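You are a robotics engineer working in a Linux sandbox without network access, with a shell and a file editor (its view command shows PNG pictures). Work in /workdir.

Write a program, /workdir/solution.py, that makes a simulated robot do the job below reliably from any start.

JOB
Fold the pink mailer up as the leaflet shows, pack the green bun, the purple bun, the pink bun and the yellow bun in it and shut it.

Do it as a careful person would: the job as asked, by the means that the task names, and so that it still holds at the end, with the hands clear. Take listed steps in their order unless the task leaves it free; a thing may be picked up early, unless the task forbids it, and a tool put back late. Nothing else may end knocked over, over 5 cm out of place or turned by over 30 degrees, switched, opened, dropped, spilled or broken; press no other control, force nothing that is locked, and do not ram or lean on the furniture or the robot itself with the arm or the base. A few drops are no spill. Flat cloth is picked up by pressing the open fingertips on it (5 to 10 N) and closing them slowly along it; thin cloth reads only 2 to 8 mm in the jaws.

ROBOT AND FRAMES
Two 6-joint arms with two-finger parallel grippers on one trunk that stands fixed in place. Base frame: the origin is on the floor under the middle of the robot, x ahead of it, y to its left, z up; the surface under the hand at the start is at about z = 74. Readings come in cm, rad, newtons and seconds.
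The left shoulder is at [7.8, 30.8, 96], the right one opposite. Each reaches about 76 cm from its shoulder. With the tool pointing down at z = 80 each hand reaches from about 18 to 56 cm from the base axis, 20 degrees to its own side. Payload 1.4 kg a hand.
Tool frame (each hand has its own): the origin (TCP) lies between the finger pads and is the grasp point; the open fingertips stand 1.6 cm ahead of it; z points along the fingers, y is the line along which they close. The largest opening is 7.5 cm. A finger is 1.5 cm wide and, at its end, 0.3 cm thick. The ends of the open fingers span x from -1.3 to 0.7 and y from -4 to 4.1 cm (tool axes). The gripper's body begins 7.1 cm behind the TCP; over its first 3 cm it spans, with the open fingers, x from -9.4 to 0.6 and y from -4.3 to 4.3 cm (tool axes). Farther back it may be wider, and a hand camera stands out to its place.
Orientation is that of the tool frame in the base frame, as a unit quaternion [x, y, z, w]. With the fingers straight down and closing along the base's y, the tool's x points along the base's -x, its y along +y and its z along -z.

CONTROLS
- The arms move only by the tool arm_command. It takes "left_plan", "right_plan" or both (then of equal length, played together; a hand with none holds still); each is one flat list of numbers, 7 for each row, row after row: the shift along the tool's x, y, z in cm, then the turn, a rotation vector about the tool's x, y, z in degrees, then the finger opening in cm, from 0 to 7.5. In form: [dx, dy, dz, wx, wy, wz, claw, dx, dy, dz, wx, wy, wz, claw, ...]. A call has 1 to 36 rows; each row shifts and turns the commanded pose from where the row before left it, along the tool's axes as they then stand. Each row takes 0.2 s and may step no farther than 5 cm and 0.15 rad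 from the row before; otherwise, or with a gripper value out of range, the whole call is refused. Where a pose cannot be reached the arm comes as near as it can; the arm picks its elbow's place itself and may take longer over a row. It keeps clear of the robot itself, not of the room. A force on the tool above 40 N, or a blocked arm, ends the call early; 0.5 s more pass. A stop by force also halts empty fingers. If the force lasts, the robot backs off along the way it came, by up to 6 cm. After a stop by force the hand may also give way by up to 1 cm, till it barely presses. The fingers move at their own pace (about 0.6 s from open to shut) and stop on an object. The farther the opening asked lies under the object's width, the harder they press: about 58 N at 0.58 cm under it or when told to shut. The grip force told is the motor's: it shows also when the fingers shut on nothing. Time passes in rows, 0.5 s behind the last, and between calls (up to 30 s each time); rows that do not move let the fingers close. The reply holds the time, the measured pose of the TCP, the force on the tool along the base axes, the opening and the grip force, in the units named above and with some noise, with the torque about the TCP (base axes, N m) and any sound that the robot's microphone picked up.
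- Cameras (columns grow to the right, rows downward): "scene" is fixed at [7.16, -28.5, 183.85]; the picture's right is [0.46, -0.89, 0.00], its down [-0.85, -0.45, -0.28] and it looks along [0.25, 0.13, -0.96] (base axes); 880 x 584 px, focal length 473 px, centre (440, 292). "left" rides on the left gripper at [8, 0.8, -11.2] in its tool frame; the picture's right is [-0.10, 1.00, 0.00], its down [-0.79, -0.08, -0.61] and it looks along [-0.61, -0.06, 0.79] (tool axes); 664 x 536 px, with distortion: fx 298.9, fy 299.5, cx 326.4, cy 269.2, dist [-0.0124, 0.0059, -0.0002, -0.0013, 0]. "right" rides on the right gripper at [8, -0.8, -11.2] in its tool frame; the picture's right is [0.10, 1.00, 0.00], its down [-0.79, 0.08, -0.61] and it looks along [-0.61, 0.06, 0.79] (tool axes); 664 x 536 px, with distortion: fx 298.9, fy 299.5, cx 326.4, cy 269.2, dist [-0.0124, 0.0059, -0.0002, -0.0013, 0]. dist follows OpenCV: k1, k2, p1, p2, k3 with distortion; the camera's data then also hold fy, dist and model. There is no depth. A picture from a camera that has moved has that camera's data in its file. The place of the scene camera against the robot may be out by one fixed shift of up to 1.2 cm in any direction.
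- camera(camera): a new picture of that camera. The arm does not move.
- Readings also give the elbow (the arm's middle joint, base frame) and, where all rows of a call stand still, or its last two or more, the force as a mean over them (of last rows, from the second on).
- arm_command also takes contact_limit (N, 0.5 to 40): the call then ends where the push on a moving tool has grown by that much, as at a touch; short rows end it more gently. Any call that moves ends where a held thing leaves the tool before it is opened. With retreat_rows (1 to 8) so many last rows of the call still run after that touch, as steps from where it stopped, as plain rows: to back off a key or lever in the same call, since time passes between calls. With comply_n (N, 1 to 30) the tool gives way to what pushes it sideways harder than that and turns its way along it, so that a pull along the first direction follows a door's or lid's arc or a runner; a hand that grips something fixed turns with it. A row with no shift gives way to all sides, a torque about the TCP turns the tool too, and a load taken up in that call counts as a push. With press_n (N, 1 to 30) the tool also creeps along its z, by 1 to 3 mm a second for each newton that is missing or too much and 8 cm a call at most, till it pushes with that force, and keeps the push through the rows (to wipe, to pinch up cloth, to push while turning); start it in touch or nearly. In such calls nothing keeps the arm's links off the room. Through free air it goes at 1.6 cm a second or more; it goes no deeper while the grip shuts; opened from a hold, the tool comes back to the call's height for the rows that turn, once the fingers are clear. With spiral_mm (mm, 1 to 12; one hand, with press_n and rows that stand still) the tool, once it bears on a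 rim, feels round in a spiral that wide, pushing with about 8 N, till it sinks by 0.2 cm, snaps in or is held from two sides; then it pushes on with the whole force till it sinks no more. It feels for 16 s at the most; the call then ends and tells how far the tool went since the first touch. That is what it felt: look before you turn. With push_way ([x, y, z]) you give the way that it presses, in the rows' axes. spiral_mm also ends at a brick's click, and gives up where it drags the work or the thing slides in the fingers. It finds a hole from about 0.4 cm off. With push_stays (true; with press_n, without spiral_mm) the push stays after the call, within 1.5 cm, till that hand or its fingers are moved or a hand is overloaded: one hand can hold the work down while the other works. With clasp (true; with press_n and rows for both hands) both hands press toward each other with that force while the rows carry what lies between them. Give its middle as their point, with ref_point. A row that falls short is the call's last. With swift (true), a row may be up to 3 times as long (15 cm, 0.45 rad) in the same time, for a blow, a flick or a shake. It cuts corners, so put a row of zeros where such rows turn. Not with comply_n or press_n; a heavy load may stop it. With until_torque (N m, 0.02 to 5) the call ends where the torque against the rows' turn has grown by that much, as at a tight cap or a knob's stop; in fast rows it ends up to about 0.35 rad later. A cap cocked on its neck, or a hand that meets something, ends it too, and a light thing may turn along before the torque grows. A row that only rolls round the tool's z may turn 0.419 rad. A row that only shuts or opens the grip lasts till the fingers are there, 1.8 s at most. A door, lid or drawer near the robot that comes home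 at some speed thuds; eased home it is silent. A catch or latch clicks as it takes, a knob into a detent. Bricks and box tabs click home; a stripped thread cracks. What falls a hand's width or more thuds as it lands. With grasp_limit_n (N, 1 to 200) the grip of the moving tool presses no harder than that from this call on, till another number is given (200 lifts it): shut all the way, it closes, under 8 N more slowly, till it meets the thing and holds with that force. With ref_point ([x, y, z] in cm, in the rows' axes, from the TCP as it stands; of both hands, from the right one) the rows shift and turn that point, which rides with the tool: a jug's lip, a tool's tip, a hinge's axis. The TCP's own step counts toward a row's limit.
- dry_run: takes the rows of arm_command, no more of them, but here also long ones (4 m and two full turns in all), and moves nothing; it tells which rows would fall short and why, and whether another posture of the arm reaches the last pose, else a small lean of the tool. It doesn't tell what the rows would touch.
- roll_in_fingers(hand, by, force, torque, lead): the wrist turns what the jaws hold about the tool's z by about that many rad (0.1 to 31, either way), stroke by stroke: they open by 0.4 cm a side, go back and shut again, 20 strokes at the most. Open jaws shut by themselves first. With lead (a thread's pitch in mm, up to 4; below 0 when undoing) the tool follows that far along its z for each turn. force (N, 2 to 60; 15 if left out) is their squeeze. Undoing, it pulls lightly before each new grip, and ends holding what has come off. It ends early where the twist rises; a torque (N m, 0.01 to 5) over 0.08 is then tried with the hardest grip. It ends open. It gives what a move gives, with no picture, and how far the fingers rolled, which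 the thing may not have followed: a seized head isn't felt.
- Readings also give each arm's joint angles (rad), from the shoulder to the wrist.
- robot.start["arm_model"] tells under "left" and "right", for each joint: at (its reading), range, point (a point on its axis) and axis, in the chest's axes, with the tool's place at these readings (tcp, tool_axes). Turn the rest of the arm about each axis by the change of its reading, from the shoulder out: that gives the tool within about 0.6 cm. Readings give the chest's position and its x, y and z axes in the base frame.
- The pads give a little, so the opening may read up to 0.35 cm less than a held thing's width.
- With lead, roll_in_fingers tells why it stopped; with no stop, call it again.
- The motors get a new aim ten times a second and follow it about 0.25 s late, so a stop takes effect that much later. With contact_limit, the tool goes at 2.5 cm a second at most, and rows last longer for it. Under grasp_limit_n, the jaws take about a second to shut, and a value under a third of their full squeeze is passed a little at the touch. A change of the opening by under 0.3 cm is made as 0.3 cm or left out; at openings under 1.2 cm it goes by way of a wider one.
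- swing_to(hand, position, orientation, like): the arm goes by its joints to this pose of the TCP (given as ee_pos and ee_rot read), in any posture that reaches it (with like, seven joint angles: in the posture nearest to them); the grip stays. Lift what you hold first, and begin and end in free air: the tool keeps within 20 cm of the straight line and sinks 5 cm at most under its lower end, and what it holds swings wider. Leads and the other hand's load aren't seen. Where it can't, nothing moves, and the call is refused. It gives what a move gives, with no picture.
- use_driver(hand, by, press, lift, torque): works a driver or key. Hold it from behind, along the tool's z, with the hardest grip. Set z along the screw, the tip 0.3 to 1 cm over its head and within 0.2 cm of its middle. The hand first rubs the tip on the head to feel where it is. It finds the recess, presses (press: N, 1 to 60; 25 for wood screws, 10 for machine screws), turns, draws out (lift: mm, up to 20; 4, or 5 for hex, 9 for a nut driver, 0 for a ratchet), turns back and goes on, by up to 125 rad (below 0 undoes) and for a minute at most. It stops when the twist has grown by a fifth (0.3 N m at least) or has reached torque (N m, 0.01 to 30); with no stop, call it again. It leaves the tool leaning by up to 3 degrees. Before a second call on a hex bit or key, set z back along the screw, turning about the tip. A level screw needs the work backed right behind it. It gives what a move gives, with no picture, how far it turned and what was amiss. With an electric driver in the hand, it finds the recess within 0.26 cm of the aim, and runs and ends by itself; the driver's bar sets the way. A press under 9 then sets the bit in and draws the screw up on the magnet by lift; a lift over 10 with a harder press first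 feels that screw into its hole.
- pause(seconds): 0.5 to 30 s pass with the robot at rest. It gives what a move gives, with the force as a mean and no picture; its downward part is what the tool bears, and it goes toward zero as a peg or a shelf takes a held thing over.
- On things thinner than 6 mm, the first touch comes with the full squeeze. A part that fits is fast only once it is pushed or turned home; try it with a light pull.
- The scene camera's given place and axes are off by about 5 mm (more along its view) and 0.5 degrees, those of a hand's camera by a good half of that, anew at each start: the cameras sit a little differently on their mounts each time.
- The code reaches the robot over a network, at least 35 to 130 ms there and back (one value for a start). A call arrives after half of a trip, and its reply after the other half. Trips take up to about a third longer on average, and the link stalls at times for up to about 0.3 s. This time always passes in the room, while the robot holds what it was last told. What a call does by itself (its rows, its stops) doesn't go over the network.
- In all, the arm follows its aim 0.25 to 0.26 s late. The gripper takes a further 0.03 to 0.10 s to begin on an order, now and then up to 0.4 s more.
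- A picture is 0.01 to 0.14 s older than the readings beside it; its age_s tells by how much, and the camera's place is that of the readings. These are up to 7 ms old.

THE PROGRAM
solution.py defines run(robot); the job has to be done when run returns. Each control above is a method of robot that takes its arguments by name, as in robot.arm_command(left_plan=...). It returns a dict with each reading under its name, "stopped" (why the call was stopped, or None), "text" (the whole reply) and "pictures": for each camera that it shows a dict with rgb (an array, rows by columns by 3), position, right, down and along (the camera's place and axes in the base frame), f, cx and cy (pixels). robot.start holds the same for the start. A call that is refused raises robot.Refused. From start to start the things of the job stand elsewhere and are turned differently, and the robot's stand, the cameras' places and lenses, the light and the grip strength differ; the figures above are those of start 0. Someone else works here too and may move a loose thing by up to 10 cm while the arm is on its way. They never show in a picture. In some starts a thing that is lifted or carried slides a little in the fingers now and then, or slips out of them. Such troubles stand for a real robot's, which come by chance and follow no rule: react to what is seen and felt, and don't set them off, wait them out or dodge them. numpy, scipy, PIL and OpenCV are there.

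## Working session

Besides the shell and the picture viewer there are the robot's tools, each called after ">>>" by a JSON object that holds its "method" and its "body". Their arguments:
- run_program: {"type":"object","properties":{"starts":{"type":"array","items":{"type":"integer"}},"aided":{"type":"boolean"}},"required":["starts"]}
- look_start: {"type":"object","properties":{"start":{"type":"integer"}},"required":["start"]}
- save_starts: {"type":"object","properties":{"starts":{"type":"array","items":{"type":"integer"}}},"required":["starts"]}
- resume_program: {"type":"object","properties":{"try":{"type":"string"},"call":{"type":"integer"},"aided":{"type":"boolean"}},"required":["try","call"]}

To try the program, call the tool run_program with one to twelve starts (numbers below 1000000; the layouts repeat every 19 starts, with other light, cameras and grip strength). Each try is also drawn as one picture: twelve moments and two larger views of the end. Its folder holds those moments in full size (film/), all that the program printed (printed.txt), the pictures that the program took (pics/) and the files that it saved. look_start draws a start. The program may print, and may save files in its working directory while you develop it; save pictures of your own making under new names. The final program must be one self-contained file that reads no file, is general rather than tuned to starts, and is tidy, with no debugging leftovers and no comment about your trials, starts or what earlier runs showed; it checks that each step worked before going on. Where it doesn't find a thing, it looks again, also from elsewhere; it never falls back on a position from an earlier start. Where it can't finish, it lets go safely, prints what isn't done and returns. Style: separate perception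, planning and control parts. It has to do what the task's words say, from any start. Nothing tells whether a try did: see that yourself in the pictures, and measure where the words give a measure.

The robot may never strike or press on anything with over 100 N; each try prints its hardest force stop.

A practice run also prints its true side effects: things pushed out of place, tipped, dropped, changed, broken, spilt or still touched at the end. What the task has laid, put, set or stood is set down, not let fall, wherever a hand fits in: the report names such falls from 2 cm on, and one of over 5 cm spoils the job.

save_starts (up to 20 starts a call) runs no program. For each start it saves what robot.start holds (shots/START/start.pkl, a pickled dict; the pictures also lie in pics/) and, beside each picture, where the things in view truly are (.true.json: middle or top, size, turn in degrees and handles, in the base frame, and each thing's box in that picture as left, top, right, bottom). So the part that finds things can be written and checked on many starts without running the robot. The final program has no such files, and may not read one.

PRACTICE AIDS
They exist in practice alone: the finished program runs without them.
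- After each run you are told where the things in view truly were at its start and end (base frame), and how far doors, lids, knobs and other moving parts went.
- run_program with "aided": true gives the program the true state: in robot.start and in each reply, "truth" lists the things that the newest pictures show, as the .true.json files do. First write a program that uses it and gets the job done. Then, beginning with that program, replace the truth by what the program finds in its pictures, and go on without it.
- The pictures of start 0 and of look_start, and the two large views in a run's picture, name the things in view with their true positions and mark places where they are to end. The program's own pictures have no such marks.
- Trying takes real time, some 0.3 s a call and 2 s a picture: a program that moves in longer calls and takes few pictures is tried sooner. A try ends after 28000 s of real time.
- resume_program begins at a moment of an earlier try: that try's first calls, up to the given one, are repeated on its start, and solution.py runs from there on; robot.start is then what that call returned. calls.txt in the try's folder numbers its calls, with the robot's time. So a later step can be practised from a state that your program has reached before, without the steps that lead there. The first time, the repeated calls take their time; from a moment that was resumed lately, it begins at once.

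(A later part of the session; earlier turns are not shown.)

```bash
cd /workdir/dev; cat src/60_job*
```

```text
# ======================================================================== the job

def parked(hand):
    return place((27, 42 * SIDE[hand], 99), upright(hand))


class Hands:
    """Looking, and moving about among the things."""

    def __init__(self, robot):
        self.rig = Rig(robot)
        self.world = World(self.rig.cal)

    @property
    def mailer(self):
        return self.world.mailer

    @mailer.setter
    def mailer(self, mailer):
        self.world.mailer = mailer

    def survey(self):
        """Find the flat blank, the leaflet and the table's edge in the scene picture."""
        rig, world = self.rig, self.world
        rig.play({h: rig.rows(h, parked(h), 7.5, step=4) for h in HANDS})
        scene = rig.look("scene")
        blank, _ = search_blank([scene])
        if blank is None:
            raise Unfinished("the mailer was not found")
        rig.card_colour["scene"] = scene.card_colour()
        scene.classify(rig.card_colour["scene"])
        for _ in range(2):
            fit = Fit([scene], Mailer(blank), {}, place_spread=(3, 3, 5))
            blank, scene.pose = fit.mailer.pose, fit.cameras[0]
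        self.mailer, rig.scene_pose = fit.mailer, scene.pose
        world.leaflet = leaflet_dots(find_leaflet([scene])[0])
        world.table_edge = find_table_edge([scene])
        note("survey", pose3(blank), fit.share(), "leaflet", world.leaflet[[0, 432]], "edge", world.table_edge)  # DEV

    def calibrate(self):
        """Look at the flat blank from several postures to learn each arm's errors."""
        rig, blank = self.rig, self.mailer.pose
        x, y = np.clip(blank[:2, 3], (30, -14), (38, 14))
        postures = [((2, 16, 22), (0.1, -0.1), 10), ((2, 16, 10), (0.0, -0.1), 90), ((-2, 12, 8), (0.1, -0.7), 85),
                    ((9, 14, 9), (0.5, -0.4), 30), ((3, 24, 8), (-0.2, 0.1), 0), ((3, 14, 9), (-0.1, -0.5), 0),
                    ((8, 18, 12), (0.2, 0.0), 50)]
        seen = {h: [] for h in HANDS}
        for (dx, dy, dz), (lean_x, lean_y), roll in postures:
            plans = {}
            for h in HANDS:
                s = SIDE[h]
                attitude = aim((lean_x, s * lean_y, -1), (-cosd(roll), s * sind(roll), 0))
                plans[h] = rig.rows(h, place((x + dx, y + s * dy, TABLE + dz), attitude), step=4, swing=8)
            rig.play(plans)
            for h in HANDS:
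                view = rig.look(h)
                camera, covariance, share = fit_camera_to_blank(view, blank, len(rig.cal[h].views) < 3)
                note("cal", h, share, untwist(inverse(view.pose) @ camera))  # DEV
                if share > 0.55:
                    rig.cal[h].add(view.read, camera, covariance)
                    seen[h].append(view)
        for h in HANDS:
            cal = rig.cal[h]
            if len(seen[h]) < 4:
                raise Unfinished("the %s camera did not make out the flat mailer" % h)
            rig.card_colour[h] = np.median([view.card_colour() for view in seen[h]], axis=0)
            tips = find_fingertips(seen[h], cal.mount())
            if tips is not None:
                cal.fingertips = (FINGERTIPS, tips)
                cal.solve()
            note("x", cal.x)  # DEV

    def other_arm(self, hand):
        other = OTHER[hand]
        return self.world.arm(other, self.rig.goal(other), self.rig.opening[other])

    def go(self, hand, pose, opening=None):
        """Move to a pose by a free way."""
        rig, cal = self.rig, self.rig.cal[hand]
        opening = rig.opening[hand] if opening is None else opening
        room = Room(cal, np.vstack([self.mailer.dots(), self.world.things()]), self.other_arm(hand))
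        end = cal.joints_for(pose)
        way = None if joint_margin(end) < 1 else room.route(arm_joints(hand, rig.aim[hand]), end, max(opening, rig.opening[hand]))
        if way is None:
            note("no way", hand, joint_margin(end), end is not None and room.gaps(end, opening), room.gaps(arm_joints(hand, rig.aim[hand]), opening))  # DEV
            raise Setback("no free way for the %s hand" % hand)
        rig.play({hand: rig.route_rows(hand, way, opening)})

    def best_pose(self, hand, poses, width=0.0, other_arm=None, **how):
        """The first of the poses that has the most room."""
        other_arm = self.other_arm(hand) if other_arm is None else other_arm
        scored = [(self.world.hand_score(hand, self.mailer, p, width, other_arm, **how) - 0.01 * i, p) for i, p in enumerate(poses)]
        note("best pose", hand, np.argmax([s for s, _ in scored]), "%.2f" % max(s for s, _ in scored))  # DEV
        return max(scored, key=lambda found: found[0])[1]

    def stand_by(self, hand):
        """Take the hand out of the way, to where its camera sees the mailer."""
        self.go(hand, self.best_pose(hand, watch_poses(hand, apply(self.mailer.pose, (0, 6 * SIDE[hand], 3))), 3.0), 3.0)

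    def observe(self, cameras, scans=(), loose=2.0):
        """Bring the model up to date from new pictures. `scans` names creases with the angles that they may have."""
        views = [self.rig.look(camera) for camera in cameras]
        spreads = {name: 0.5 if name.endswith(("top", "inner", "outer")) and abs(angle) < 1 else loose
                   for name, angle in self.mailer.angles.items()}
        spreads["base"] = 4.0 if self.mailer.angles["base"] > 3 else 0.1
        spreads.update({name: 8.0 for name, _ in scans})
        fit = self.fit(views, self.mailer, spreads, scans)
        if fit.share()[0] < 0.55:
            found = self.fit(views, search_mailer(views, self.mailer), spreads, scans)
            fit = max(fit, found, key=lambda f: f.support.sum())
        report(self, views, fit)  # DEV
        if fit.share()[0] < 0.4:
            raise Setback("the mailer was not made out")
        self.mailer = fit.mailer
        return fit

    @staticmethod
    def fit(views, mailer, spreads, scans):
        for _ in range(2):
            for name, angles in scans:
                mailer = mailer.folded({name: scan_crease(views, mailer, name, angles)[0]})
            fit = Fit(views, mailer, spreads)
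            mailer = fit.mailer
        return fit

    def hold_down(self, hand, spots, busy):
        """Press the card on the table at one of the spots, clear of the other hand at its `busy` pose."""
        width = 4.0
        poses = [self.mailer.pose @ place((x, y, CARD), upright(hand, roll), (0, 0, TIP)) for x, y in spots for roll in (0, 40, 90, -40)]
        pose = self.best_pose(hand, poses, width, self.world.arm(OTHER[hand], busy, 5.0), touching=True)
        self.go(hand, shift(0, 0, 2.5) @ pose, width)
        higher = self.rig.touch_down(hand, pose)
        self.rig.move(hand, shift(0, 0, higher - 0.7) @ pose)
        show(self, hand, "hold %.2f" % higher)  # DEV

    def lift_off(self, hand):
        self.rig.nudge(hand, (0, 0, 3.5))

    def pinch(self, hand):
        """Shut the fingers on a flap."""
        self.rig.move(hand, self.rig.goal(hand), 0.0, rest=3, grasp_limit_n=200)
        show(self, hand, "pinch %.2f" % self.rig.width(hand))  # DEV
        if not 0.08 < self.rig.width(hand) < 0.7:
            raise Setback("the %s hand missed a flap" % hand)

    def take(self, grip, opening=3.0, back=4.0, bend=(), scans=(), cameras=()):
        """Take hold of a flap that stands free. Shutting the fingers changes the creases by `bend`."""
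        def held():
            return self.mailer.folded({name: self.mailer.angles[name] + by for name, by in bend})

        hand = grip.hand
        self.go(hand, grip.pose(held()) @ shift(0, 0, -back), opening)
        self.observe([hand, *cameras], scans)
        self.rig.move(hand, [grip.pose(held()) @ shift(0, 0, -back), grip.pose(held())], step=1.5)
        self.pinch(hand)
        self.mailer = held()

    def let_go(self, hand, opening=3.0, back=4.0):
        pose = self.rig.goal(hand)
        self.rig.play({hand: [(pose, opening)] * 2 + self.rig.rows(hand, pose @ shift(0, 0, -back), opening, step=1.5)})

    def lead(self, grip, states, press=0.0, pace=1.0):
        """Lead the held flap through these states of the mailer."""
        poses, last = [], self.mailer
        for state in states:
            change = untwist(inverse(grip.pose(last)) @ grip.pose(state))
            count = int(max(np.linalg.norm(change[:3]) / 1.5, np.linalg.norm(change[3:]) / 5) / pace) + 1
            poses += [shift(0, 0, -press) @ grip.pose(m) for m in between(last, state, count)]
            last = state
        self.rig.move(grip.hand, poses)
        self.mailer = last
        show(self, grip.hand, "led w %.2f" % self.rig.width(grip.hand))  # DEV
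        if self.rig.width(grip.hand) < 0.08:
            raise Setback("a flap slipped from the %s hand" % grip.hand)


class Job(Hands):
    LIFT = 72.0

    def poke(self, hand):
        """Rub the back ear's edge up with one pad, till the ear stays off the table."""
        rig, ear, reach = self.rig, hand + " back ear", 4.75
        self.go(hand, poke_pose(hand, self.mailer, reach + 0.8, 2.5), POKE_WIDTH)
        self.observe([hand])
        table = rig.touch_down(hand, poke_pose(hand, self.mailer, reach + 0.8, 0.0))
        show(self, hand, "table %.2f" % table)  # DEV
        path = [(reach + 0.8, -0.1), (reach - 1.3, -0.1), (reach - 1.3, -0.1)]
        path += [(reach * cosd(a) - 1.3, reach * sind(a)) for a in (3, 6, 10, 15, 20, 25, 30, 35, 40, 42, 42, 42)]
        rig.move(hand, [poke_pose(hand, self.mailer, out, table + up) for out, up in path], step=0.6)
        show(self, hand, "poked")  # DEV
        rig.move(hand, poke_pose(hand, self.mailer, reach + 1.5, 4.0), step=1.5)
        self.observe([hand], [(ear, np.arange(0, 30, 2.0))])
        if self.mailer.angles[ear] < 7:
            raise Setback("the ear did not come up")

    def lift_back_wall(self):
        """Raise the back wall and the lid by an ear. Returns the grip, which goes on holding it."""
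        rig, world = self.rig, self.world

        def score(grip):
            return min(world.hand_score(grip.hand, self.mailer, pose, POKE_WIDTH, touching=True) for pose in
                       (poke_pose(grip.hand, self.mailer, 5.5, 0), *scoop_poses(grip, self.mailer))) + 0.01 * SIDE[grip.hand] * yaw_of(self.mailer.pose)

        grip = max((ear_grip(h, "back", 20, 3.25, 3.2) for h in HANDS), key=score)
        hand, helper = grip.hand, OTHER[grip.hand]
        self.hold_down(helper, [(7.9, y * SIDE[helper]) for y in (7, 3)], poke_pose(hand, self.mailer, 3, 0))
        self.poke(hand)
        beside, around = scoop_poses(grip, self.mailer)
        self.go(hand, shift(0, 0, 2) @ beside, SCOOP_WIDTH)
        rig.move(hand, [beside, around], step=1.2)
        self.pinch(hand)
        self.mailer = self.mailer.folded({grip.panel: SCOOP_ANGLE})
        self.lift_off(helper)
        self.stand_by(helper)
        here = self.mailer.pose
        wish = (here[0, 3], -SIDE[hand] * here[1, 3], -SIDE[hand] * yaw_of(here))
        stand = world.best_stand(hand, wish, lambda p: world.held_score(grip, lift_states(grip, self.mailer.moved(p), self.LIFT)))
        self.lead(grip, [self.mailer.moved(stand)], press=-0.1)
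        self.lead(grip, lift_states(grip, self.mailer, self.LIFT), press=0.1)
        rig.wait(5)
        self.lead(grip, [self.mailer.folded({"back": rest_after(self.LIFT), grip.panel: 35})])
        return grip

    def carry(self, grip, wish, score):
        """Slide the mailer, with its creases at rest, to the best place near the wished one."""
        stand = self.world.best_stand(grip.hand, wish, lambda pose: score(self.mailer.moved(pose)))
        self.lead(grip, [self.mailer.moved(stand)], press=-0.1)

    def crease(self, grip, name, peak, seconds):
        """Hold a crease bent well past its goal, and ease it back to where it rests."""
        self.lead(grip, [self.mailer.folded({name: peak + 4})], press=0.15)
        self.rig.wait(seconds)
        self.lead(grip, [self.mailer.folded({name: rest_after(peak) - (4 if seconds < 5 else 0)})])

    def crease_wall(self, grip, wall, wish, peak, seconds):
        self.carry(grip, wish, lambda m: self.world.held_score(grip, [m] + between(m, m.folded({wall: peak + 4}), 3)))
        self.crease(grip, wall, peak, seconds)

    def change_hands(self, first):
        """Pass the back wall to the other hand, whose ear is still flat, and give its crease a first set."""
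        world, second = self.world, ear_grip(OTHER[first.hand], "back")

        def score(m):
            raised = m.folded({"back": 58})
            return min(world.held_score(first, [m, raised]),
                       world.held_score(second, [raised] + between(raised, m.folded({"back": 120}), 3), 4.0))

        self.carry(first, (35, -6, 8), score)
        self.lead(first, [self.mailer.folded({"back": 60})], press=0.1)
        self.take(second, scans=[("back", np.arange(45, 66, 3.0))])
        self.let_go(first.hand)
        self.mailer = self.mailer.folded({first.panel: 24})
        self.stand_by(first.hand)
        self.crease(second, "back", 116, 7)
        return second

    def take_front_wall(self, back_grip):
        """One hand tips the front off the table, and the other takes the front wall by its ear."""
        world, grip = self.world, ear_grip(OTHER[back_grip.hand], "front", 40)

        def tipped(m):
            return m.folded({"base": 24, "back": m.angles["back"] - 9})

        def score(m):
            held = tipped(m).folded({"base": 20, "front": 14})
            return min(world.held_score(back_grip, [tipped(m), m], 4.0),
                       world.held_score(grip, [held, m.folded({"front": 55}), m.folded({"front": 106})], 4.0))

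        self.carry(back_grip, (36, -8, -22), score)
        rest = self.mailer.angles["back"]
        self.lead(back_grip, [tipped(self.mailer)], press=0.05)
        self.take(grip, bend=[("base", -4), ("front", 14)], scans=[("base", np.arange(14, 30, 2.0))], cameras=["scene"])
        self.let_go(back_grip.hand)
        self.stand_by(back_grip.hand)
        self.lead(grip, [self.mailer.folded({"base": 0, "front": 55, "back": rest - 11})])
        return grip

    def raise_walls(self):
        back = self.change_hands(self.lift_back_wall())
        save(self, "back1")  # DEV
        front = self.take_front_wall(back)
        save(self, "front1")  # DEV
        self.finish_walls(front, back)

    def finish_walls(self, front, back):
        world = self.world
        self.crease(front, "front", 102, 0.5)
        self.crease_wall(front, "front", (37, 8, 0), 140, 9)
        self.carry(front, (36, 0, -3), lambda m: min(world.held_score(grip, [m], 4.0) for grip in (front, back)))
        self.let_go(front.hand)
        save(self, "front2")  # DEV
        self.stand_by(front.hand)
        self.take(back, scans=[("back", np.arange(45, 80, 3.0)), ("front", np.arange(60, 96, 3.0))], cameras=[front.hand])
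        self.lead(back, [self.mailer.folded({"back": self.mailer.angles["back"] + 8})])
        self.crease_wall(back, "back", (36, 0, 5), 139, 9)
        self.carry(back, (38, 0, 0), lambda m: world.held_score(back, [m], 4.0))
        self.let_go(back.hand)
        self.stand_by(back.hand)
        self.observe([*HANDS, "scene"], [("back", np.arange(60, 100, 3.0))])
        save(self, "walls")  # DEV

    def steady(self, hand):
        """Take the mailer by its front wall."""
        grip = wall_grip(hand)
        self.take(grip, 3.5, 4.5)
        return grip

    def present(self, grip, poses):
        """Bring the mailer to where the other hand reaches `poses(mailer)` well, and hold it down there."""
        world, hand = self.world, OTHER[grip.hand]
        here = self.mailer.pose
        self.lead(grip, [self.mailer])
        self.carry(grip, (here[0, 3], -SIDE[grip.hand] * here[1, 3], -SIDE[grip.hand] * yaw_of(here)), lambda m: min(
            world.stand_score(m), world.reach_score(grip.hand, m, [grip.pose(m), grip.pose(m) @ shift(0, 0, -5)]),
            world.reach_score(hand, m, poses(m))))
        self.lead(grip, [self.mailer], press=0.5)

    def release(self, grip):
        self.lead(grip, [self.mailer])
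        self.let_go(grip.hand, 3.5, 4.5)
        self.stand_by(grip.hand)

    def fold_ear(self, grip, wall, peak=152):
        rig, hand = self.rig, OTHER[grip.hand]
        ear = "%s %s ear" % (hand, wall)
        self.present(grip, lambda m: [ear_push_pose(hand, m, wall, a) @ shift(0, 0, -back) for a, back in ((-20, 4), (-20, 0), (62, 5), (peak, 0))])

        def sweep(first, last):
            return [(ear_push_pose(hand, self.mailer, wall, a), 0.0) for a in np.linspace(first, last, int(abs(last - first) / 12) + 2)]

        self.go(hand, ear_push_pose(hand, self.mailer, wall, self.mailer.angles[ear] - 20) @ shift(0, 0, -4), 0.0)
        self.observe([hand])
        rows = sweep(self.mailer.angles[ear] - 20, peak)
        rig.follow(hand, [(rows[0][0] @ shift(0, 0, -4), 0.0)] + rows)
        show(self, hand, "ear pushed")  # DEV
        rig.insist(hand, rows[-1][0])
        rig.look(hand)  # DEV
        show(self, hand, "ear insisted")  # DEV
        rig.wait(5)
        rows = sweep(peak, 62)
        rig.follow(hand, rows + [(rows[-1][0] @ shift(0, 0, -5), 0.0)], step=1.5, swing=7)
        self.mailer = self.mailer.folded({ear: rest_after(peak)})
        self.observe([hand], [(ear, np.arange(40, 112, 3.0))])

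    def raise_end(self, grip):
        """Tip the mailer so that the other hand gets under its end flap, and push that flap upright."""
        rig, hand = self.rig, OTHER[grip.hand]
        self.present(grip, lambda m: [end_push_row(hand, m, 4, 0, 4.4, 60, -3.0)[0] @ shift(0, 0, -4), end_push_row(hand, m, 75, 30, 3.4, 60)[0],
                                      roll_row(hand, m, 50)[0], roll_row(hand, m, 180)[0]])
        flat = self.mailer
        self.lead(grip, [flat.folded({"base": 18})])
        under = end_push_row(hand, flat, 4, 0, 4.4, 60, -3.0)[0]
        self.go(hand, under @ shift(0, 0, -4), 0.0)
        self.observe([hand], [("base", np.arange(10, 24, 2.0))])
        rig.move(hand, under, step=1.5)
        rig.look(hand)  # DEV
        rig.follow(hand, [end_push_row(hand, flat, 18, 4, 4.2, 60, -3.0)])
        self.lead(grip, [flat], press=0.5)
        rig.look(hand)  # DEV
        show(self, hand, "under")  # DEV
        rig.follow(hand, [end_push_row(hand, flat, a, a / 2.5, 4.2 - a / 90, 60, -3.0 + a / 30) for a in (30, 45, 60, 75)]
                   + [roll_row(hand, flat, 50)])
        rig.look(hand)  # DEV
        show(self, hand, "upright")  # DEV

    def roll_end(self, hand):
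        rig = self.rig
        for rolled in ((65, 80, 95), (110, 125), (140, 155), (170,)):
            rig.follow(hand, [roll_row(hand, self.mailer, a) for a in rolled], step=0.7)
            rig.look(hand)  # DEV
            show(self, hand, "rolled %d w %.2f" % (rolled[-1], rig.width(hand)))  # DEV
        rig.follow(hand, [(roll_row(hand, self.mailer, 180)[0], 0.0)], grasp_limit_n=30)
        rig.look(hand)  # DEV
        show(self, hand, "squeezed w %.2f" % rig.width(hand))  # DEV
```

```bash
cd /workdir/dev; cat src/40_control* src/35_room*
```

```text
# ======================================================================== control

class Rig:
    """Both arms, driven by true poses in the base frame."""
    ROWS_PER_CALL = 36

    def __init__(self, robot):
        self.robot = robot
        self.state = robot.start
        self.aim = {h: self.read(h) for h in HANDS}
        self.opening = {h: float(min(7.5, self.width(h))) for h in HANDS}
        self.cal = {h: Calibration(h, inverse(self.read(h)) @ View(h, robot.start["pictures"][h]).told) for h in HANDS}
        self.card_colour = {}
        self.scene_pose = None

    def read(self, hand):
        pose = shift(*self.state[hand + "_ee_pos"])
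        pose[:3, :3] = Rotation.from_quat(self.state[hand + "_ee_rot"]).as_matrix()
        return pose

    def at(self, hand):
        """Where the tool truly is."""
        return self.cal[hand].true(self.read(hand))

    def goal(self, hand):
        """Where the tool is told to be."""
        return self.cal[hand].true(self.aim[hand])

    def lag(self, hand):
        """How far the tool is held off its goal."""
        return self.at(hand)[:3, 3] - self.goal(hand)[:3, 3]

    def force(self, hand):
        return np.array(self.state.get(hand + "_mean force", self.state[hand + "_ft_force"]), float)

    def width(self, hand):
        return float(self.state[hand + "_width"])

    def look(self, camera):
        view = View(camera, self.robot.camera(camera=camera)["pictures"][camera])
        if camera in HANDS:
            cal = self.cal[camera]
            view.read = view.told @ inverse(cal.nominal_mount)
            view.pose = cal.true(view.read) @ cal.mount()
        elif self.scene_pose is not None:
            view.pose = self.scene_pose
        if camera in self.card_colour:
            view.classify(self.card_colour[camera])
        return view

    def rows(self, hand, poses, opening=None, step=3.0, swing=7.0, rest=0):
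        """Rows (pose, opening) through the given poses, at most `step` cm and `swing` degrees each."""
        opening = self.opening[hand] if opening is None else opening
        last, rows = self.goal(hand), []
        for pose in [poses] if isinstance(poses, np.ndarray) else poses:
            change = untwist(inverse(last) @ pose)
            count = max(1, int(np.ceil(max(np.linalg.norm(change[:3]) / step, np.linalg.norm(change[3:]) / swing) - 0.01)))
            rows += [(blend(last, pose, (i + 1) / count), opening) for i in range(count)]
            last = pose
        return rows + [(last, opening)] * rest

    def route_rows(self, hand, way, opening):
        """Rows along a route: long ones in the open and short ones near things."""
        poses = [self.cal[hand].frames(q)[-1] for q, _ in way]
        costs = [0.0]
        for a, b, (_, gap) in zip(poses, poses[1:], way[1:]):
            change = untwist(inverse(a) @ b)
            pace = float(np.clip(0.35 + 0.25 * gap, 0.35, 1.0))
            costs.append(costs[-1] + 1e-6 + max(np.linalg.norm(change[:3]) / 4.4, np.linalg.norm(change[3:]) / 7.8) / pace)
        joints = np.array([q for q, _ in way])
        stops = np.linspace(0, costs[-1], int(costs[-1]) + 2)[1:]
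        joints = np.stack([np.interp(stops, costs, column) for column in joints.T], 1)
        return self.rows(hand, [self.cal[hand].frames(q)[-1] for q in joints], opening, step=4.8, swing=8.4)

    def play(self, plans, **options):
        """Play rows for one or both hands; a stop is a setback."""
        count = max(len(rows) for rows in plans.values())
        for first in range(0, count, self.ROWS_PER_CALL):
            call, aims = {}, {}
            for hand, rows in plans.items():
                flat, last = [], self.aim[hand]
                for i in range(first, min(count, first + self.ROWS_PER_CALL)):
                    pose, self.opening[hand] = rows[min(i, len(rows) - 1)]
                    target = self.cal[hand].read_for(pose)
                    flat += [round(float(x), 4) for x in (*untwist(inverse(last) @ target), self.opening[hand])]
                    last = target
                call[hand + "_plan"], aims[hand] = flat, last
            self.state = self.robot.arm_command(**call, **options)
            self.aim.update(aims)
            for hand in HANDS:
                if self.state["stopped"] or hand + " hand out of reach" in self.state["text"]:
                    self.aim[hand] = self.read(hand)
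            if self.state["stopped"]:
                raise Setback("the arm was stopped: %s" % self.state["stopped"])

    def move(self, hand, poses, opening=None, step=3.0, swing=7.0, rest=0, **options):
        self.play({hand: self.rows(hand, poses, opening, step, swing, rest)}, **options)

    def nudge(self, hand, by, **options):
        self.move(hand, shift(*by) @ self.goal(hand), **options)

    def insist(self, hand, pose, most=1.5):
        """Lead the goal beyond the pose till the soft arm is there in spite of what pushes it back."""
        for _ in range(3):
            miss = pose[:3, 3] - self.at(hand)[:3, 3]
            lead = self.goal(hand)[:3, 3] + miss - pose[:3, 3]
            if np.linalg.norm(miss) < 0.15:
                return
            self.move(hand, shift(*lead * min(1, most / np.linalg.norm(lead))) @ pose)

    def follow(self, hand, rows, step=1.0, swing=5.0, **options):
        """Pass through the rows (pose, opening), changing the opening evenly on the way."""
        fine, (last, width) = [], (self.goal(hand), self.opening[hand])
        for pose, opening in rows:
            change = untwist(inverse(last) @ pose)
            count = int(max(np.linalg.norm(change[:3]) / step, np.linalg.norm(change[3:]) / swing, abs(opening - width) / step)) + 1
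            fine += [(blend(last, pose, s), width + s * (opening - width)) for s in np.arange(1, count + 1) / count]
            last, width = pose, opening
        self.play({hand: fine}, **options)

    def wait(self, seconds):
        self.state = self.robot.pause(seconds=seconds)

    def touch_down(self, hand, pose):
        """Go down onto what is expected at this pose. Returns how much higher it was met."""
        for depth in (0.5, 0.9, 1.3):
            self.move(hand, [shift(0, 0, 0.4) @ pose, shift(0, 0, -depth) @ pose][depth > 0.5:], step=1.5, rest=1)
            if self.lag(hand)[2] > 0.25:
                return self.at(hand)[2, 3] - pose[2, 3]
        raise Setback("the fingers met nothing to bear on")


# ======================================================================== planning: what is in the way

class Solid:
    """A union of convex parts, each given by its corners."""

    def __init__(self, parts):
        planes = [np.unique(ConvexHull(p).equations.round(5), axis=0) for p in parts]
        self.starts = np.cumsum([0] + [len(p) for p in planes[:-1]])
        self.planes = np.vstack(planes)
        self.corners = np.vstack(parts)

    def distance(self, points):
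        """Distance of each point, below 0 inside (a little too small beyond the edges)."""
        heights = self.planes[:, :3] @ points.T + self.planes[:, 3:]
        return np.maximum.reduceat(heights, self.starts, axis=0).min(0)


def _finger():
    """One finger in the tool's frame with its pad at y = 0, from slices (z, least x, thickness)."""
    slices = [(TIP, -1.3, 0.3), (-1.3, -3.6, 0.95), (-3.0, -6.0, 1.7), (-4.2, -9.2, 2.6), (-6.6, -9.9, 2.6)]
    rings = [block((x, 0.65), (0, thick), [z]) for z, x, thick in slices]
    return Solid([np.vstack(pair) for pair in zip(rings, rings[1:])])


FINGER = _finger()
PALM = Solid([block((-9.4, 0.6), (-4.3, 4.3), (-7.1, -9.0)), block((-7.6, -1.2), (-3.2, 3.2), (-9.0, -20.0)),
              block((-9.5, -7.6), (-2, 2), (-9.0, -10.5)), block((-1.2, 8.0), (-1.2, 1.2), (-11.6, -12.6)),
              apply(shift(8.45, 0, -12) @ turn("y", -38), block((-1.2, 1.2), (-2.0, 2.0), (-1.2, 1.2)))])
PLATE = Solid([block((-12, 16.2), (-43.5, 43.5), (79, 86.3)), block((2, 8), (-3, 3), (86, 190))])
PAD = 0.17


def hand_corners(width):
    finger = FINGER.corners + (0, width / 2 + PAD, 0)
    return np.vstack([PALM.corners, finger, finger * (1, -1, 1)])


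def arm_balls(frames):
    """Centres and radii of balls that cover the arm behind the hand."""
    chains = [(1, (0, 0, 0), (0, 0, 26.4), 4.8, 5), (2, (-6, 0, 0), (-6, 0, 24.5), 4.2, 7), (3, (-2, 0, 7.4), (-8, 0, 7.4), 4.0, 3)]
    centres = np.vstack([apply(frames[i], np.linspace(a, b, n)) for i, a, b, _, n in chains])
    return centres, np.concatenate([[radius] * n for *_, radius, n in chains])


def hand_balls(pose, width):
    """Rough cover of the hand, for keeping the two hands apart."""
    y = width / 2 + 1
    balls = np.array([(-0.5, s * (y - 0.6), 0.3, 1.6) for s in (1, -1)] + [(-2, s * y, -2.5, 2.8) for s in (1, -1)]
                     + [(x, s * max(y, 2), -6, 3.3) for s in (1, -1) for x in (-1.7, -7.3)]
                     + [(-4.4, 0, z, 4.0) for z in (-10, -13.5, -17)] + [(3, 0, -11.8, 2.0), (8.2, 0, -11.8, 2.6)])
    return apply(pose, balls[:, :3]), balls[:, 3]


def gap_to_points(pose, width, points, fingers=True):
    """Least distance from the hand to any of the points; card between the pads doesn't count."""
    local = apply(inverse(pose), points)
    local = local[(np.abs(local - (0, 0, -9)) < (13, 10, 14)).all(1)]
    if not len(local):
        return 3.0
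    gap = PALM.distance(local).min()
    local[:, 1] = np.abs(local[:, 1]) - width / 2 - PAD
    local = local[(local[:, 1] > (0.25 if width < 1 else -3)) | (local[:, 2] < -6.6)]
    return min(gap, FINGER.distance(local).min()) if fingers and len(local) else gap


def gap_to_balls(centres, radii, points, sizes=0.0):
    square = (centres ** 2).sum(1)[:, None] + (points ** 2).sum(1) - 2 * centres @ points.T
    if np.isscalar(sizes):
        return float((np.sqrt(np.maximum(square.min(1), 0)) - radii).min()) - sizes
    return float((np.sqrt(np.maximum(square, 0)) - radii[:, None] - sizes).min())


def whole_arm_balls(frames, width):
    return tuple(np.concatenate(pair) for pair in zip(arm_balls(frames), hand_balls(frames[-1], width)))


def joint_margin(q):
    return -90.0 if q is None else float(np.degrees(np.minimum(q - JOINT_LOW, JOINT_HIGH - q).min()))


class Room:
    """What one arm has to keep clear of: the table, the robot's own stand and other arm, and things given as points."""

    def __init__(self, cal, points, other_arm=None, load=0.0):
        self.cal, self.points, self.other_arm, self.load = cal, points, other_arm, load

    def gaps(self, q, width):
        frames = self.cal.frames(q)
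        pose = frames[-1]
        centres, radii = whole_arm_balls(frames, width)
        corners = apply(pose, hand_corners(width))
        gaps = {"table": min(corners[:, 2].min(), (centres[:15, 2] - radii[:15]).min(), pose[2, 3] - 0.6 * self.load) - TABLE,
                "stand": min(PLATE.distance(corners).min(), (PLATE.distance(centres[5:]) - radii[5:]).min()) - 0.5,
                "hand": gap_to_points(pose, width, self.points),
                "arm": gap_to_balls(centres[:15], radii[:15], self.points)}
        if self.load:
            gaps["load"] = gap_to_balls(pose[None, :3, 3], self.load, self.points)
        if self.other_arm is not None:
            gaps["other arm"] = gap_to_balls(centres, radii, *self.other_arm) - 1.0
        return gaps

    def gap(self, q, width):
        return min(self.gaps(q, width).values())

    def _free(self, a, b, width, ends, safe):
        """The postures and their gaps along a straight joint-space line, or None if it isn't free."""
        span = float(np.abs(b - a) @ (45, 45, 35, 25, 20, 12)) + 1e-9
        way, s = [], 0.0
        while True:
            q = a + (b - a) * s
            gap = self.gap(q, width)
            need = min([safe] + [g - 0.2 + 4 * np.linalg.norm(q - end) for end, g in ends])
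            if gap < need:
                return None
            way.append((q, gap))
            if s == 1.0:
                return way
            s = min(1.0, s + float(np.clip(1.5 * gap, 1.0, 4.0)) / span)

    def _detours(self, q):
        pose = self.cal.frames(q)[-1]
        inward = np.r_[0.4 * ((30, 32 * SIDE[self.cal.hand]) - pose[:2, 3]), 14]
        tried = [shift(0, 0, up) @ pose @ shift(0, 0, -back) for up, back in ((5, 0), (11, 0), (20, 0), (0, 2), (0, 5), (0, 10), (3, 3), (8, 8))]
        tried += [shift(*inward) @ pose, shift(-7, 0, 8) @ pose, shift(0, 8 * SIDE[self.cal.hand], 7) @ pose]
        return [self.cal.joints_for(p) for p in tried]

    def route(self, begin, end, width):
        """Postures, each with its gap, along a free way between two postures; None if none is found."""
        for safe in (2.5, 1.4, 0.6):
            way = self._route(begin, end, width, safe)
            if way is not None:
                return way
        return None

    def _route(self, begin, end, width, safe):
        ends = [(q, self.gap(q, width)) for q in (begin, end)]
        direct = self._free(begin, end, width, ends, safe)
        if direct is not None:
            return direct
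        hand, random = self.cal.hand, np.random.default_rng(0)
        nodes = self._detours(begin) + self._detours(end) + self._detours((begin + end) / 2)
        nodes += [self.cal.joints_for(place((x, y * SIDE[hand], 104), aim((0.4, 0, -1), (-1, 0, 0)))) for x, y in ((30, 42), (34, 22))]
        edges = {}
        for _ in range(4):
            nodes = [q for q in nodes if joint_margin(q) > 1 and self.gap(q, width) > 0.4 * safe]
            points = np.array([begin, end] + nodes)
            lengths = np.linalg.norm(points[:, None] - points, axis=2) + 0.05
            while True:
                for (i, j), way in edges.items():
                    lengths[i, j] *= way is not None
                before = dijkstra(lengths, indices=0, return_predecessors=True)[1]
                path = [1]
                while path[-1] > 0:
                    path.append(before[path[-1]])
                if path[-1] < 0:
                    break
                steps = list(zip(path[:0:-1], path[-2::-1]))
                for i, j in sorted(steps, key=lambda step: step[1] != 1):
                    if (i, j) not in edges:
                        edges[i, j] = self._free(points[i], points[j], width, ends, safe)
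                    if edges[i, j] is None:
                        break
                else:
                    return [stop for step in steps for stop in edges[step]]
            nodes += [q + random.normal(0, 0.3, 6) for q in (begin, end, (begin + end) / 2) for _ in range(8)]
        return None
```

```bash
cd /workdir/dev; cat devtail.py build.sh; cat src/32_track*; cat src/33_things*
```

```text
# ---------------------------------------------------------------- development aids
import pickle, os, time, json
np.set_printoptions(precision=2, suppress=True, linewidth=220)
def note(*a):
    with open('log.txt', 'a') as f: f.write(' '.join('%.2f' % x if isinstance(x, float) else str(x) for x in a) + '\n')
def views_px(v, cal, tips):
    l = apply(inverse(cal.mount()), FINGERTIPS); return ((tips - l[:, :2] / l[:, 2:]) * v.f).ravel()
class Spy:
    def __init__(s, robot, n=0):
        s.r = robot; s.n = n; s.start = robot.start; s.Refused = robot.Refused; s.truth = {}; s.now = []; s.t = 0; s.see(robot.start)
    def see(s, r):
        if r.get('truth'):
            s.now = r['truth']
            for t in r['truth']: s.truth[t['name']] = t
        s.t = r.get('t', s.t)
    def __getattr__(s, k):
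        f = getattr(s.r, k)
        def call(**kw):
            r = f(**kw); s.n += 1; s.see(r)
            if k not in ('camera', 'dry_run'):
                extra = [l[:170] for l in r['text'].split('\n') if not l.startswith(('t:', 'left_', 'right_', 'chest', 'left joints allow', 'right joints allow', 'stops so far'))]
                if extra: note('  !! call', s.n, extra)
            return r
        return call
def ang(job):
    spy = job.rig.robot; ab = lambda n: ''.join(x[0] for x in n.replace('pink mailer ', '').split())
    m = spy.truth.get('pink mailer')
    if m is None: return ''
    return '(%.1f %.1f %.0f%s) ' % (m['centre'][0], m['centre'][1], (m['yaw'] + 180) % 180 - 90, ' tilt%d' % m['tilt'] if m['tilt'] else '') + ' '.join('%s=%.1f' % (ab(t['name']), t['now']) for t in sorted(spy.now, key=lambda t: t['name']) if abs(t.get('now', 0)) > 0.7)
def pose3(p): return '%.2f %.2f %.1f'%(p[0,3],p[1,3],yaw_of(p))
def abbr(n): return ''.join(x[0] for x in n.split())
def show(job, h, tag='', spot=(0, 0, 0)):
    rig = job.rig; Fi = inverse(job.mailer.pose); p = apply(Fi @ rig.at(h), spot); c = apply(Fi @ rig.goal(h), spot); f = Fi[:3, :3] @ rig.force(h)
    r = Fi[:3,:3] @ rig.goal(h)[:3,:3] @ untwist(inverse(rig.goal(h)) @ rig.at(h))[3:]
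    note('t%d #%d'%(rig.robot.t,rig.robot.n), tag, h[0], 'p %.1f %.1f %.1f' % tuple(p), 'e %.2f %.2f %.2f' % tuple(p - c), 'r %.1f %.1f %.1f'%tuple(r), 'F %.0f %.0f %.0f' % tuple(f), '|', ang(job))
def report(job, views, fit):
    m=fit.mailer; spy=job.rig.robot
    note('t%d #%d see'%(spy.t,spy.n), ''.join(v.name[0] for v in views), pose3(m.pose), 'moved', untwist(inverse(job.mailer.pose)@m.pose)[[0,1,5]], 'share %.2f/%d'%fit.share(), ' '.join('%s=%.0f'%(abbr(n),a) for n,a in m.angles.items() if abs(a)>2.5), '|', ang(job))
    for v,c in zip(views,fit.cameras):
        told=v.pose; v.pose=c; o=Outline(v,m); s=o.support(); cov=o.covered(); v.pose=told; im=v.rgb[...,::-1].copy()
        for p,ss,cc in zip(o.pixels,s,cov):
            cv2.circle(im,tuple(int(x) for x in np.round(p*16)),18,(160,160,160) if cc else (0,200,0) if ss>0.5 else (255,0,0) if ss>0.2 else (0,0,255),-1,cv2.LINE_AA,4)
        cv2.imwrite('fit_%03d_%s.jpg'%(spy.n,v.name),im)
    pickle.dump((job.mailer,m,[(v.name,v.pose,v.lens,v.dist,cv2.imencode('.png',v.rgb)[1],job.rig.card_colour[v.name]) for v in views],tang(job)),open('obs_%03d.pkl'%spy.n,'wb'))
def true_buns(job):
    for n,t in job.rig.robot.truth.items():
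        if n.endswith(' bun'): job.world.buns[n.split()[0]]=on_table(t['centre'][0],t['centre'][1],t['yaw'])
def guarded(f):
    def run(robot):
        try: f(robot)
        except Exception:
            import traceback; note(traceback.format_exc())
    return run
def save(job, name):
    spy = job.rig.robot; job.rig.robot = None
    pickle.dump((job.__dict__, spy.n), open('ck_%s.pkl' % name, 'wb')); job.rig.robot = spy
    note('== checkpoint', name, 'call', spy.n, 't', float(spy.t), ang(job))
class _U(pickle.Unpickler):
    def find_class(s, m, n): return globals()[n] if n in globals() and not m.startswith(('numpy', 'scipy', 'builtins')) else super().find_class(m, n)
def load(robot, run, name):
    d, n = _U(open('/workdir/runs/%s/ck_%s.pkl' % (run, name), 'rb')).load()
    job = Job.__new__(Job); job.__dict__.update(d); job.rig.robot = Spy(robot, n); job.mailer = Mailer(job.mailer.pose, job.mailer.angles); return job
TN = {'front': 'front wall', 'back': 'back wall', 'lid': 'lid', 'tuck': 'tuck flap'}
for _s in HANDS: TN.update({_s+' front ear': _s+' front ear', _s+' back ear': _s+' back ear', _s+' wing': _s+' lid wing', _s+' outer': _s+' outer wall', _s+' top': _s+' wall top', _s+' inner': _s+' inner wall'})
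def tang(job):
    tr = job.rig.robot.truth
    return {k: float(tr['pink mailer '+v]['now']) for k, v in TN.items() if 'pink mailer '+v in tr}
import sys, types
_m = types.ModuleType('solmod'); sys.modules['solmod'] = _m
for _k, _v in list(globals().items()):
    if isinstance(_v, type) and _v.__module__ == __name__: _v.__module__ = 'solmod'; setattr(_m, _k, _v)
def margin(job,h,p):
    q=job.rig.cal[h].joints_for(p)
    return -99 if q is None else np.degrees(np.minimum(q-JOINT_LOW,JOINT_HIGH-q).min())
#!/bin/bash
# usage: build.sh exp.py  -> dev solution with an experiment tail
cd /workdir/dev; cat src/[0-8]*.py devtail.py $1 > /workdir/solution.py; cat src/[0-8]*.py devtail.py > /workdir/dev/sol.py; python3 -m py_compile /workdir/solution.py
def _rims():
    """Points on the rims of all panels: panel, point, outward way, the panel beyond it or -1 at a cut edge."""
    names, rows = list(SHAPES), []
    for index, polygon in enumerate(SHAPES.values()):
        turning = np.sign(cv2.contourArea(polygon.astype(np.float32), oriented=True))
        for point, way in zip(*along_rim(polygon, 0.6)):
            out = turning * np.array([way[1], -way[0]])
            beyond = [i for i, name in enumerate(names) if i != index and
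                      cv2.pointPolygonTest(SHAPES[name].astype(np.float32), tuple(point + 0.14 * out), False) > 0]
            rows.append((index, *point, *out, beyond[0] if beyond else -1))
    rows = np.array(rows)
    return rows[:, 0].astype(int), rows[:, 1:3], rows[:, 3:5], rows[:, 5].astype(int)


RIM_PANEL, RIM_POINT, RIM_OUT, RIM_BEYOND = _rims()
FACES = [ConvexHull(polygon).equations for polygon in SHAPES.values()]


class Outline:
    """The edges of the modelled mailer that a camera should see, and how they look in its picture."""

    def __init__(self, view, mailer, only=None):
        self.view = view
        frames, eye = mailer.frames(), view.pose[:3, 3]
        eyes = np.einsum("kji,kj->ki", frames[:, :3, :3], eye - frames[:, :3, 3])
        above = eyes[:, 2] > CARD / 2
        cut = RIM_BEYOND < 0
        toward = eyes[RIM_PANEL] - np.c_[RIM_POINT, np.full(len(cut), CARD / 2)]
        side_shows = cut & (np.einsum("ij,ij->i", toward[:, :2], RIM_OUT) > 0.3 * np.linalg.norm(toward, axis=1))
        wanted = np.ones(len(cut), bool) if only is None else np.isin(RIM_PANEL, [list(SHAPES).index(n) for n in only])
        near = np.flatnonzero(wanted & (cut | (above[RIM_PANEL] != above[RIM_BEYOND])))
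        far = np.flatnonzero(wanted & side_shows)
        rim, is_far = np.r_[near, far], np.r_[np.zeros(len(near), bool), np.ones(len(far), bool)]
        self.panel = RIM_PANEL[rim]
        up = np.where(above[self.panel] != is_far, 1.0, -1.0)
        self.flat = np.c_[RIM_POINT[rim], CARD / 2 * (1 + up)]
        out = np.c_[RIM_OUT[rim], np.zeros(len(rim))]
        points = self.points(frames)
        self.pixels, depth = view.project(points)
        way = view.project(self.points(frames, np.cross(out, (0, 0, 0.05))))[0] - self.pixels
        self.length = np.minimum(np.linalg.norm(way, axis=1) / 0.05 * depth / view.f, 1.0)
        self.normal = way[:, ::-1] * (1, -1) / (np.linalg.norm(way, axis=1)[:, None] + 1e-9)
        darker = np.where(side_shows[rim, None], np.outer(-up, (0, 0, 1)), out)
        darker = view.project(self.points(frames, 0.05 * darker))[0] - self.pixels
        self.normal *= np.sign(np.einsum("ij,ij->i", darker, self.normal))[:, None]
        self.scale = view.f / np.maximum(depth, 1)
        keep = view.holds(self.pixels, 6) & (depth > 4) & (self.length > 0.25) & ~self._hidden(frames, eyes, points)
        on_card = self._crossings(frames, eyes, points + 0.15 * up[:, None] * frames[self.panel, :3, 2])[0]
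        keep &= ~is_far | on_card.any(0)
        for name in ("panel", "flat", "pixels", "normal", "length", "scale"):
            setattr(self, name, getattr(self, name)[keep])

    def points(self, frames, offset=0.0):
        return np.einsum("nij,nj->ni", frames[self.panel, :3, :3], self.flat + offset) + frames[self.panel, :3, 3]

    def _crossings(self, frames, eyes, points):
        """For each panel and point: does the line of sight meet the panel, and how far before the point."""
        meets, before = [], []
        for frame, eye, face in zip(frames, eyes, FACES):
            way = apply(inverse(frame), points) - eye
            share = (CARD / 2 - eye[2]) / np.where(np.abs(way[:, 2]) < 1e-6, 1e-6, way[:, 2])
            hit = eye[:2] + way[:, :2] * share[:, None]
            meets.append(((hit @ face[:, :2].T + face[:, 2]).max(1) < 0) & (share > 0))
            before.append((1 - share) * np.linalg.norm(way, axis=1))
        return np.array(meets) & (np.arange(len(frames))[:, None] != self.panel), np.array(before)

    def _hidden(self, frames, eyes, points):
        meets, before = self._crossings(frames, eyes, points)
        return (meets & (before > 0.35)).any(0)

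    def strengths(self, reach):
        """Offsets along each edge's normal (pixels), and how much each looks like the card's border."""
        steps = np.arange(-reach - 3, reach + 8.1, 1.0)
        pixels = self.pixels[:, None] + steps[:, None] * self.normal[:, None]
        light, pink, dull = (sample(layer, pixels) for layer in (self.view.light, self.view.pink, self.view.dull))

        def at(layer, offset):
            return layer[:, 3 + offset:layer.shape[1] - 8 + offset]

        fall = at(light, -1) - at(light, 1)
        change = np.maximum(fall, -0.5 * fall) + 0.12 * (at(pink, -1) - at(pink, 1))
        change = np.where(self.view.holds(at(pixels, 0), 2), change, 0)
        padded = np.pad(change, ((0, 0), (1, 1)), mode="edge")
        peak = (change >= padded[:, :-2]) & (change >= padded[:, 2:])
        bend = np.minimum(padded[:, :-2] - 2 * change + padded[:, 2:], -1e-6)
        offsets = at(steps[None], 0) + np.clip(0.5 * (padded[:, :-2] - padded[:, 2:]) / bend, -0.5, 0.5)
        robot = np.minimum(at(dull, 4), at(dull, 8))
        return offsets, peak * np.clip((change - 0.04) / 0.16, 0, 1) * at(pink, -3) * (1 - robot)

    def covered(self):
        """Edge points before which there is neither card nor table."""
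        inside = self.pixels - 3 * self.normal
        return sample(self.view.pink, inside) + sample(self.view.wood, inside) < 0.3

    def support(self, slack=0.12):
        """How well the picture bears out each edge point, from 0 to 1."""
        spread = np.hypot(0.9, slack * self.scale)[:, None]
        offsets, strength = self.strengths(int(2.5 * spread.max(initial=1)) + 1)
        return (strength * np.exp(-0.5 * (offsets / spread) ** 2)).max(1, initial=0)


def silhouette_score(views, mailer):
    """Card less table inside the mailer's silhouette, in square cm."""
    score = 0.0
    corners = [apply(mailer.frame(name), np.c_[polygon, np.full(len(polygon), CARD / 2)]) for name, polygon in SHAPES.items()]
    for view in views:
        pixels, depth = view.project(np.vstack(corners))
        mask = np.zeros(view.votes.shape, np.uint8)
        for polygon in np.split(np.round((pixels - 1.5) * 4).astype(np.int32), np.cumsum([len(c) for c in corners[:-1]])):
            cv2.fillPoly(mask, [polygon], 1, shift=4)
        score += float((view.votes * mask).sum()) * (4 * np.linalg.norm(view.pose[:3, 3] - view.centre) / view.f) ** 2
    return score


def search_mailer(views, mailer):
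    """The place on the table, within a hand's width or two, at which the silhouette fits best."""
    for view in views:
        view.votes = cv2.resize(view.pink - view.wood, None, fx=0.25, fy=0.25, interpolation=cv2.INTER_AREA)
        view.centre = mailer.pose[:3, 3]
    for step in (6, 4, 3, 2, 1.2, 0.7, 0.4):
        tried = [mailer.moved(mailer.pose @ shift(step * i, step * j, 0) @ turn("z", 2.5 * step * k))
                 for i in (0, -1, 1) for j in (0, -1, 1) for k in (0, -1, 1)]
        mailer = max(tried, key=lambda m: silhouette_score(views, m))
    return mailer


def scan_crease(views, mailer, name, angles):
    """The angle of one crease that the pictures bear out best, and the length of edge (cm) that speaks for it."""
    carried = [n for n in SHAPES if name in lineage(n)]
    scores = []
    for angle in angles:
        outlines = [Outline(view, mailer.folded({name: angle}), carried) for view in views]
        scores.append(sum(0.6 * ((o.support(0.18) - 0.3) * o.length)[~o.covered()].sum() for o in outlines))
    return float(angles[int(np.argmax(scores))]), max(scores)


class Fit:
    """The mailer's model pulled onto the edges in some pictures.

    Unknowns: the mailer's place on the table, its creases, and a small error of each camera's pose.
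    """
    CAMERA_SPREAD = np.array([0.12, 0.12, 0.12, 0.3, 0.3, 0.3])

    def __init__(self, views, mailer, spreads, place_spread=(0.7, 0.7, 2.0), reaches=(0.9, 0.6, 0.35, 0.2, 0.12, 0.1)):
        self.views, self.first, self.names = views, mailer, list(spreads)
        self.told = [view.pose for view in views]
        spread = np.concatenate([place_spread, list(spreads.values())] + [self.CAMERA_SPREAD] * len(views))
        x = np.zeros(len(spread))
        for reach in reaches:
            slope, miss = self._linearise(x, spread, reach)
            normal = slope.T @ slope + np.eye(len(x))
            x = x + spread * np.linalg.solve(normal, slope.T @ miss - x / spread)
        self.mailer, cameras = self._model(x)
        doubt = spread * np.sqrt(np.diag(np.linalg.inv(normal)))
        self.place_doubt, self.doubt = doubt[:3], dict(zip(self.names, doubt[3:]))
        self.camera_errors = x[3 + len(self.names):].reshape(-1, 6)
        support, panels = [], []
        for view, camera, told in zip(views, cameras, self.told):
            view.pose = camera
            outline = Outline(view, self.mailer)
            support.append(outline.support()[~outline.covered()])
            panels.append(outline.panel[~outline.covered()])
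            view.pose = told
        self.cameras, self.support, self.panels = cameras, np.concatenate(support), np.concatenate(panels)

    def share(self, names=SHAPES):
        """The share of these panels' visible edges that was found, and the length of those edges (cm)."""
        chosen = self.support[np.isin(self.panels, [list(SHAPES).index(n) for n in names])]
        return (float(chosen.mean()) if len(chosen) else 0.0), 0.6 * len(chosen)

    def _model(self, x):
        angles = {name: self.first.angles[name] + change for name, change in zip(self.names, x[3:])}
        mailer = self.first.folded(angles).moved(self.first.pose @ shift(x[0], x[1], 0) @ turn("z", x[2]))
        return mailer, [told @ twist(e) for told, e in zip(self.told, x[3 + len(self.names):].reshape(-1, 6))]

    def _linearise(self, x, spread, reach):
        mailer, cameras = self._model(x)
        nudged = [self._model(x + 0.01 * spread * e) for e in np.eye(len(x))]
        nudged = [(m.frames(), c) for m, c in nudged]
        slopes, misses = [], []
        for i, view in enumerate(self.views):
            view.pose = cameras[i]
            outline = Outline(view, mailer)
            view.pose = self.told[i]
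            width = np.hypot(1.0, reach * outline.scale)[:, None]
            offsets, strength = outline.strengths(int(min(2.5 * width.max(initial=1), 45)) + 1)
            weights = strength * np.exp(-0.5 * (offsets / width) ** 2)
            total = weights.sum(1) + 1e-9
            miss = (weights * offsets).sum(1) / total
            scatter = (weights * (offsets - miss[:, None]) ** 2).sum(1) / total
            trust = np.sqrt(outline.length * total / (total + 0.3) / (1 + (0.08 * outline.scale) ** 2 + 2 * scatter)) / 1.5
            moved = np.array([view.project(outline.points(frames), c[i])[0] - outline.pixels for frames, c in nudged])
            slopes.append(np.einsum("knj,nj->nk", moved, outline.normal) / 0.01 * trust[:, None])
            misses.append(miss * trust)
        return np.vstack(slopes), np.concatenate(misses)


LEAFLET_WIDTH, LEAFLET_HEIGHT, LEAFLET_LEAN = 42.0, 30.6, 29.5


def leaflet_points(flat):
    """Points (across, up) of the leaning leaflet, from the middle of its foot."""
    return apply(turn("y", LEAFLET_LEAN), np.c_[np.zeros(len(flat)), flat])


def find_leaflet(views):
    """Where the middle of the leaflet's foot stands: its white margin is to be brighter than what is round it."""
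    corners = np.array([(-1, 0), (1, 0), (1, 2), (-1, 2)]) * (LEAFLET_WIDTH / 2, LEAFLET_HEIGHT / 2)
    rim, ways = along_rim(corners, 2.5)
    out = ways[:, ::-1] * (1, -1)
    best, steps = np.array([66.0, 0.0, 0.0]), [np.arange(-n, n + 1) for n in (9, 17, 4)]
    for size in (2.0, 0.8, 0.3):
        grid = best + np.stack(np.meshgrid(*steps), -1).reshape(-1, 3) * (size, size, 2.5 * size)
        poses = np.array([on_table(*g) for g in grid])
        score = np.zeros(len(grid))
        for view in views:
            paper = cv2.morphologyEx(view.paper, cv2.MORPH_CLOSE, np.ones((7, 7)))
            seen = []
            for sign in (-1, 1):
                points = np.einsum("kij,nj->kni", poses[:, :3, :3], leaflet_points(rim + sign * size * out))
                pixels, depth = view.project(points + poses[:, None, :3, 3])
                seen.append((sample(paper, pixels), sample(view.wood, pixels), view.holds(pixels) & (depth > 5)))
            (inner, bare, known), (outer, table, known_too) = seen
            score += ((inner * (1 - outer) * (1 + table) - bare) * known * known_too).sum(1)
        best, steps = grid[score.argmax()], [np.arange(-3, 4)] * 3
    return on_table(*best), float(score.max())


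def leaflet_dots(pose):
    """Points all over the leaflet and its prop."""
    across = np.linspace(-LEAFLET_WIDTH / 2, LEAFLET_WIDTH / 2, 25)
    face = leaflet_points(np.array([(y, h) for y in across for h in np.linspace(0.3, LEAFLET_HEIGHT, 18)]))
    ends = [(x, y, z) for y in across[[0, -1]] for x in np.arange(2, 17, 2) for z in np.arange(0.3, 1.7 * x, 2) if z < 18]
    return apply(pose, np.vstack([face, ends]))


def find_table_edge(views):
    """The least x at which the table top is seen."""
    xs, ys = np.arange(6, 40, 0.5), np.arange(-55, 55, 1.0)
    ground = np.stack(np.meshgrid(xs, ys, [TABLE], indexing="ij"), -1)[:, :, 0]
    most = np.zeros(len(xs))
    for view in views:
        pixels, depth = view.project(ground)
        most = np.maximum(most, ((sample(view.wood, pixels) > 0.5) & view.holds(pixels) & (depth > 5)).sum(1))
    return float(xs[np.argmax(most > 12)])
```

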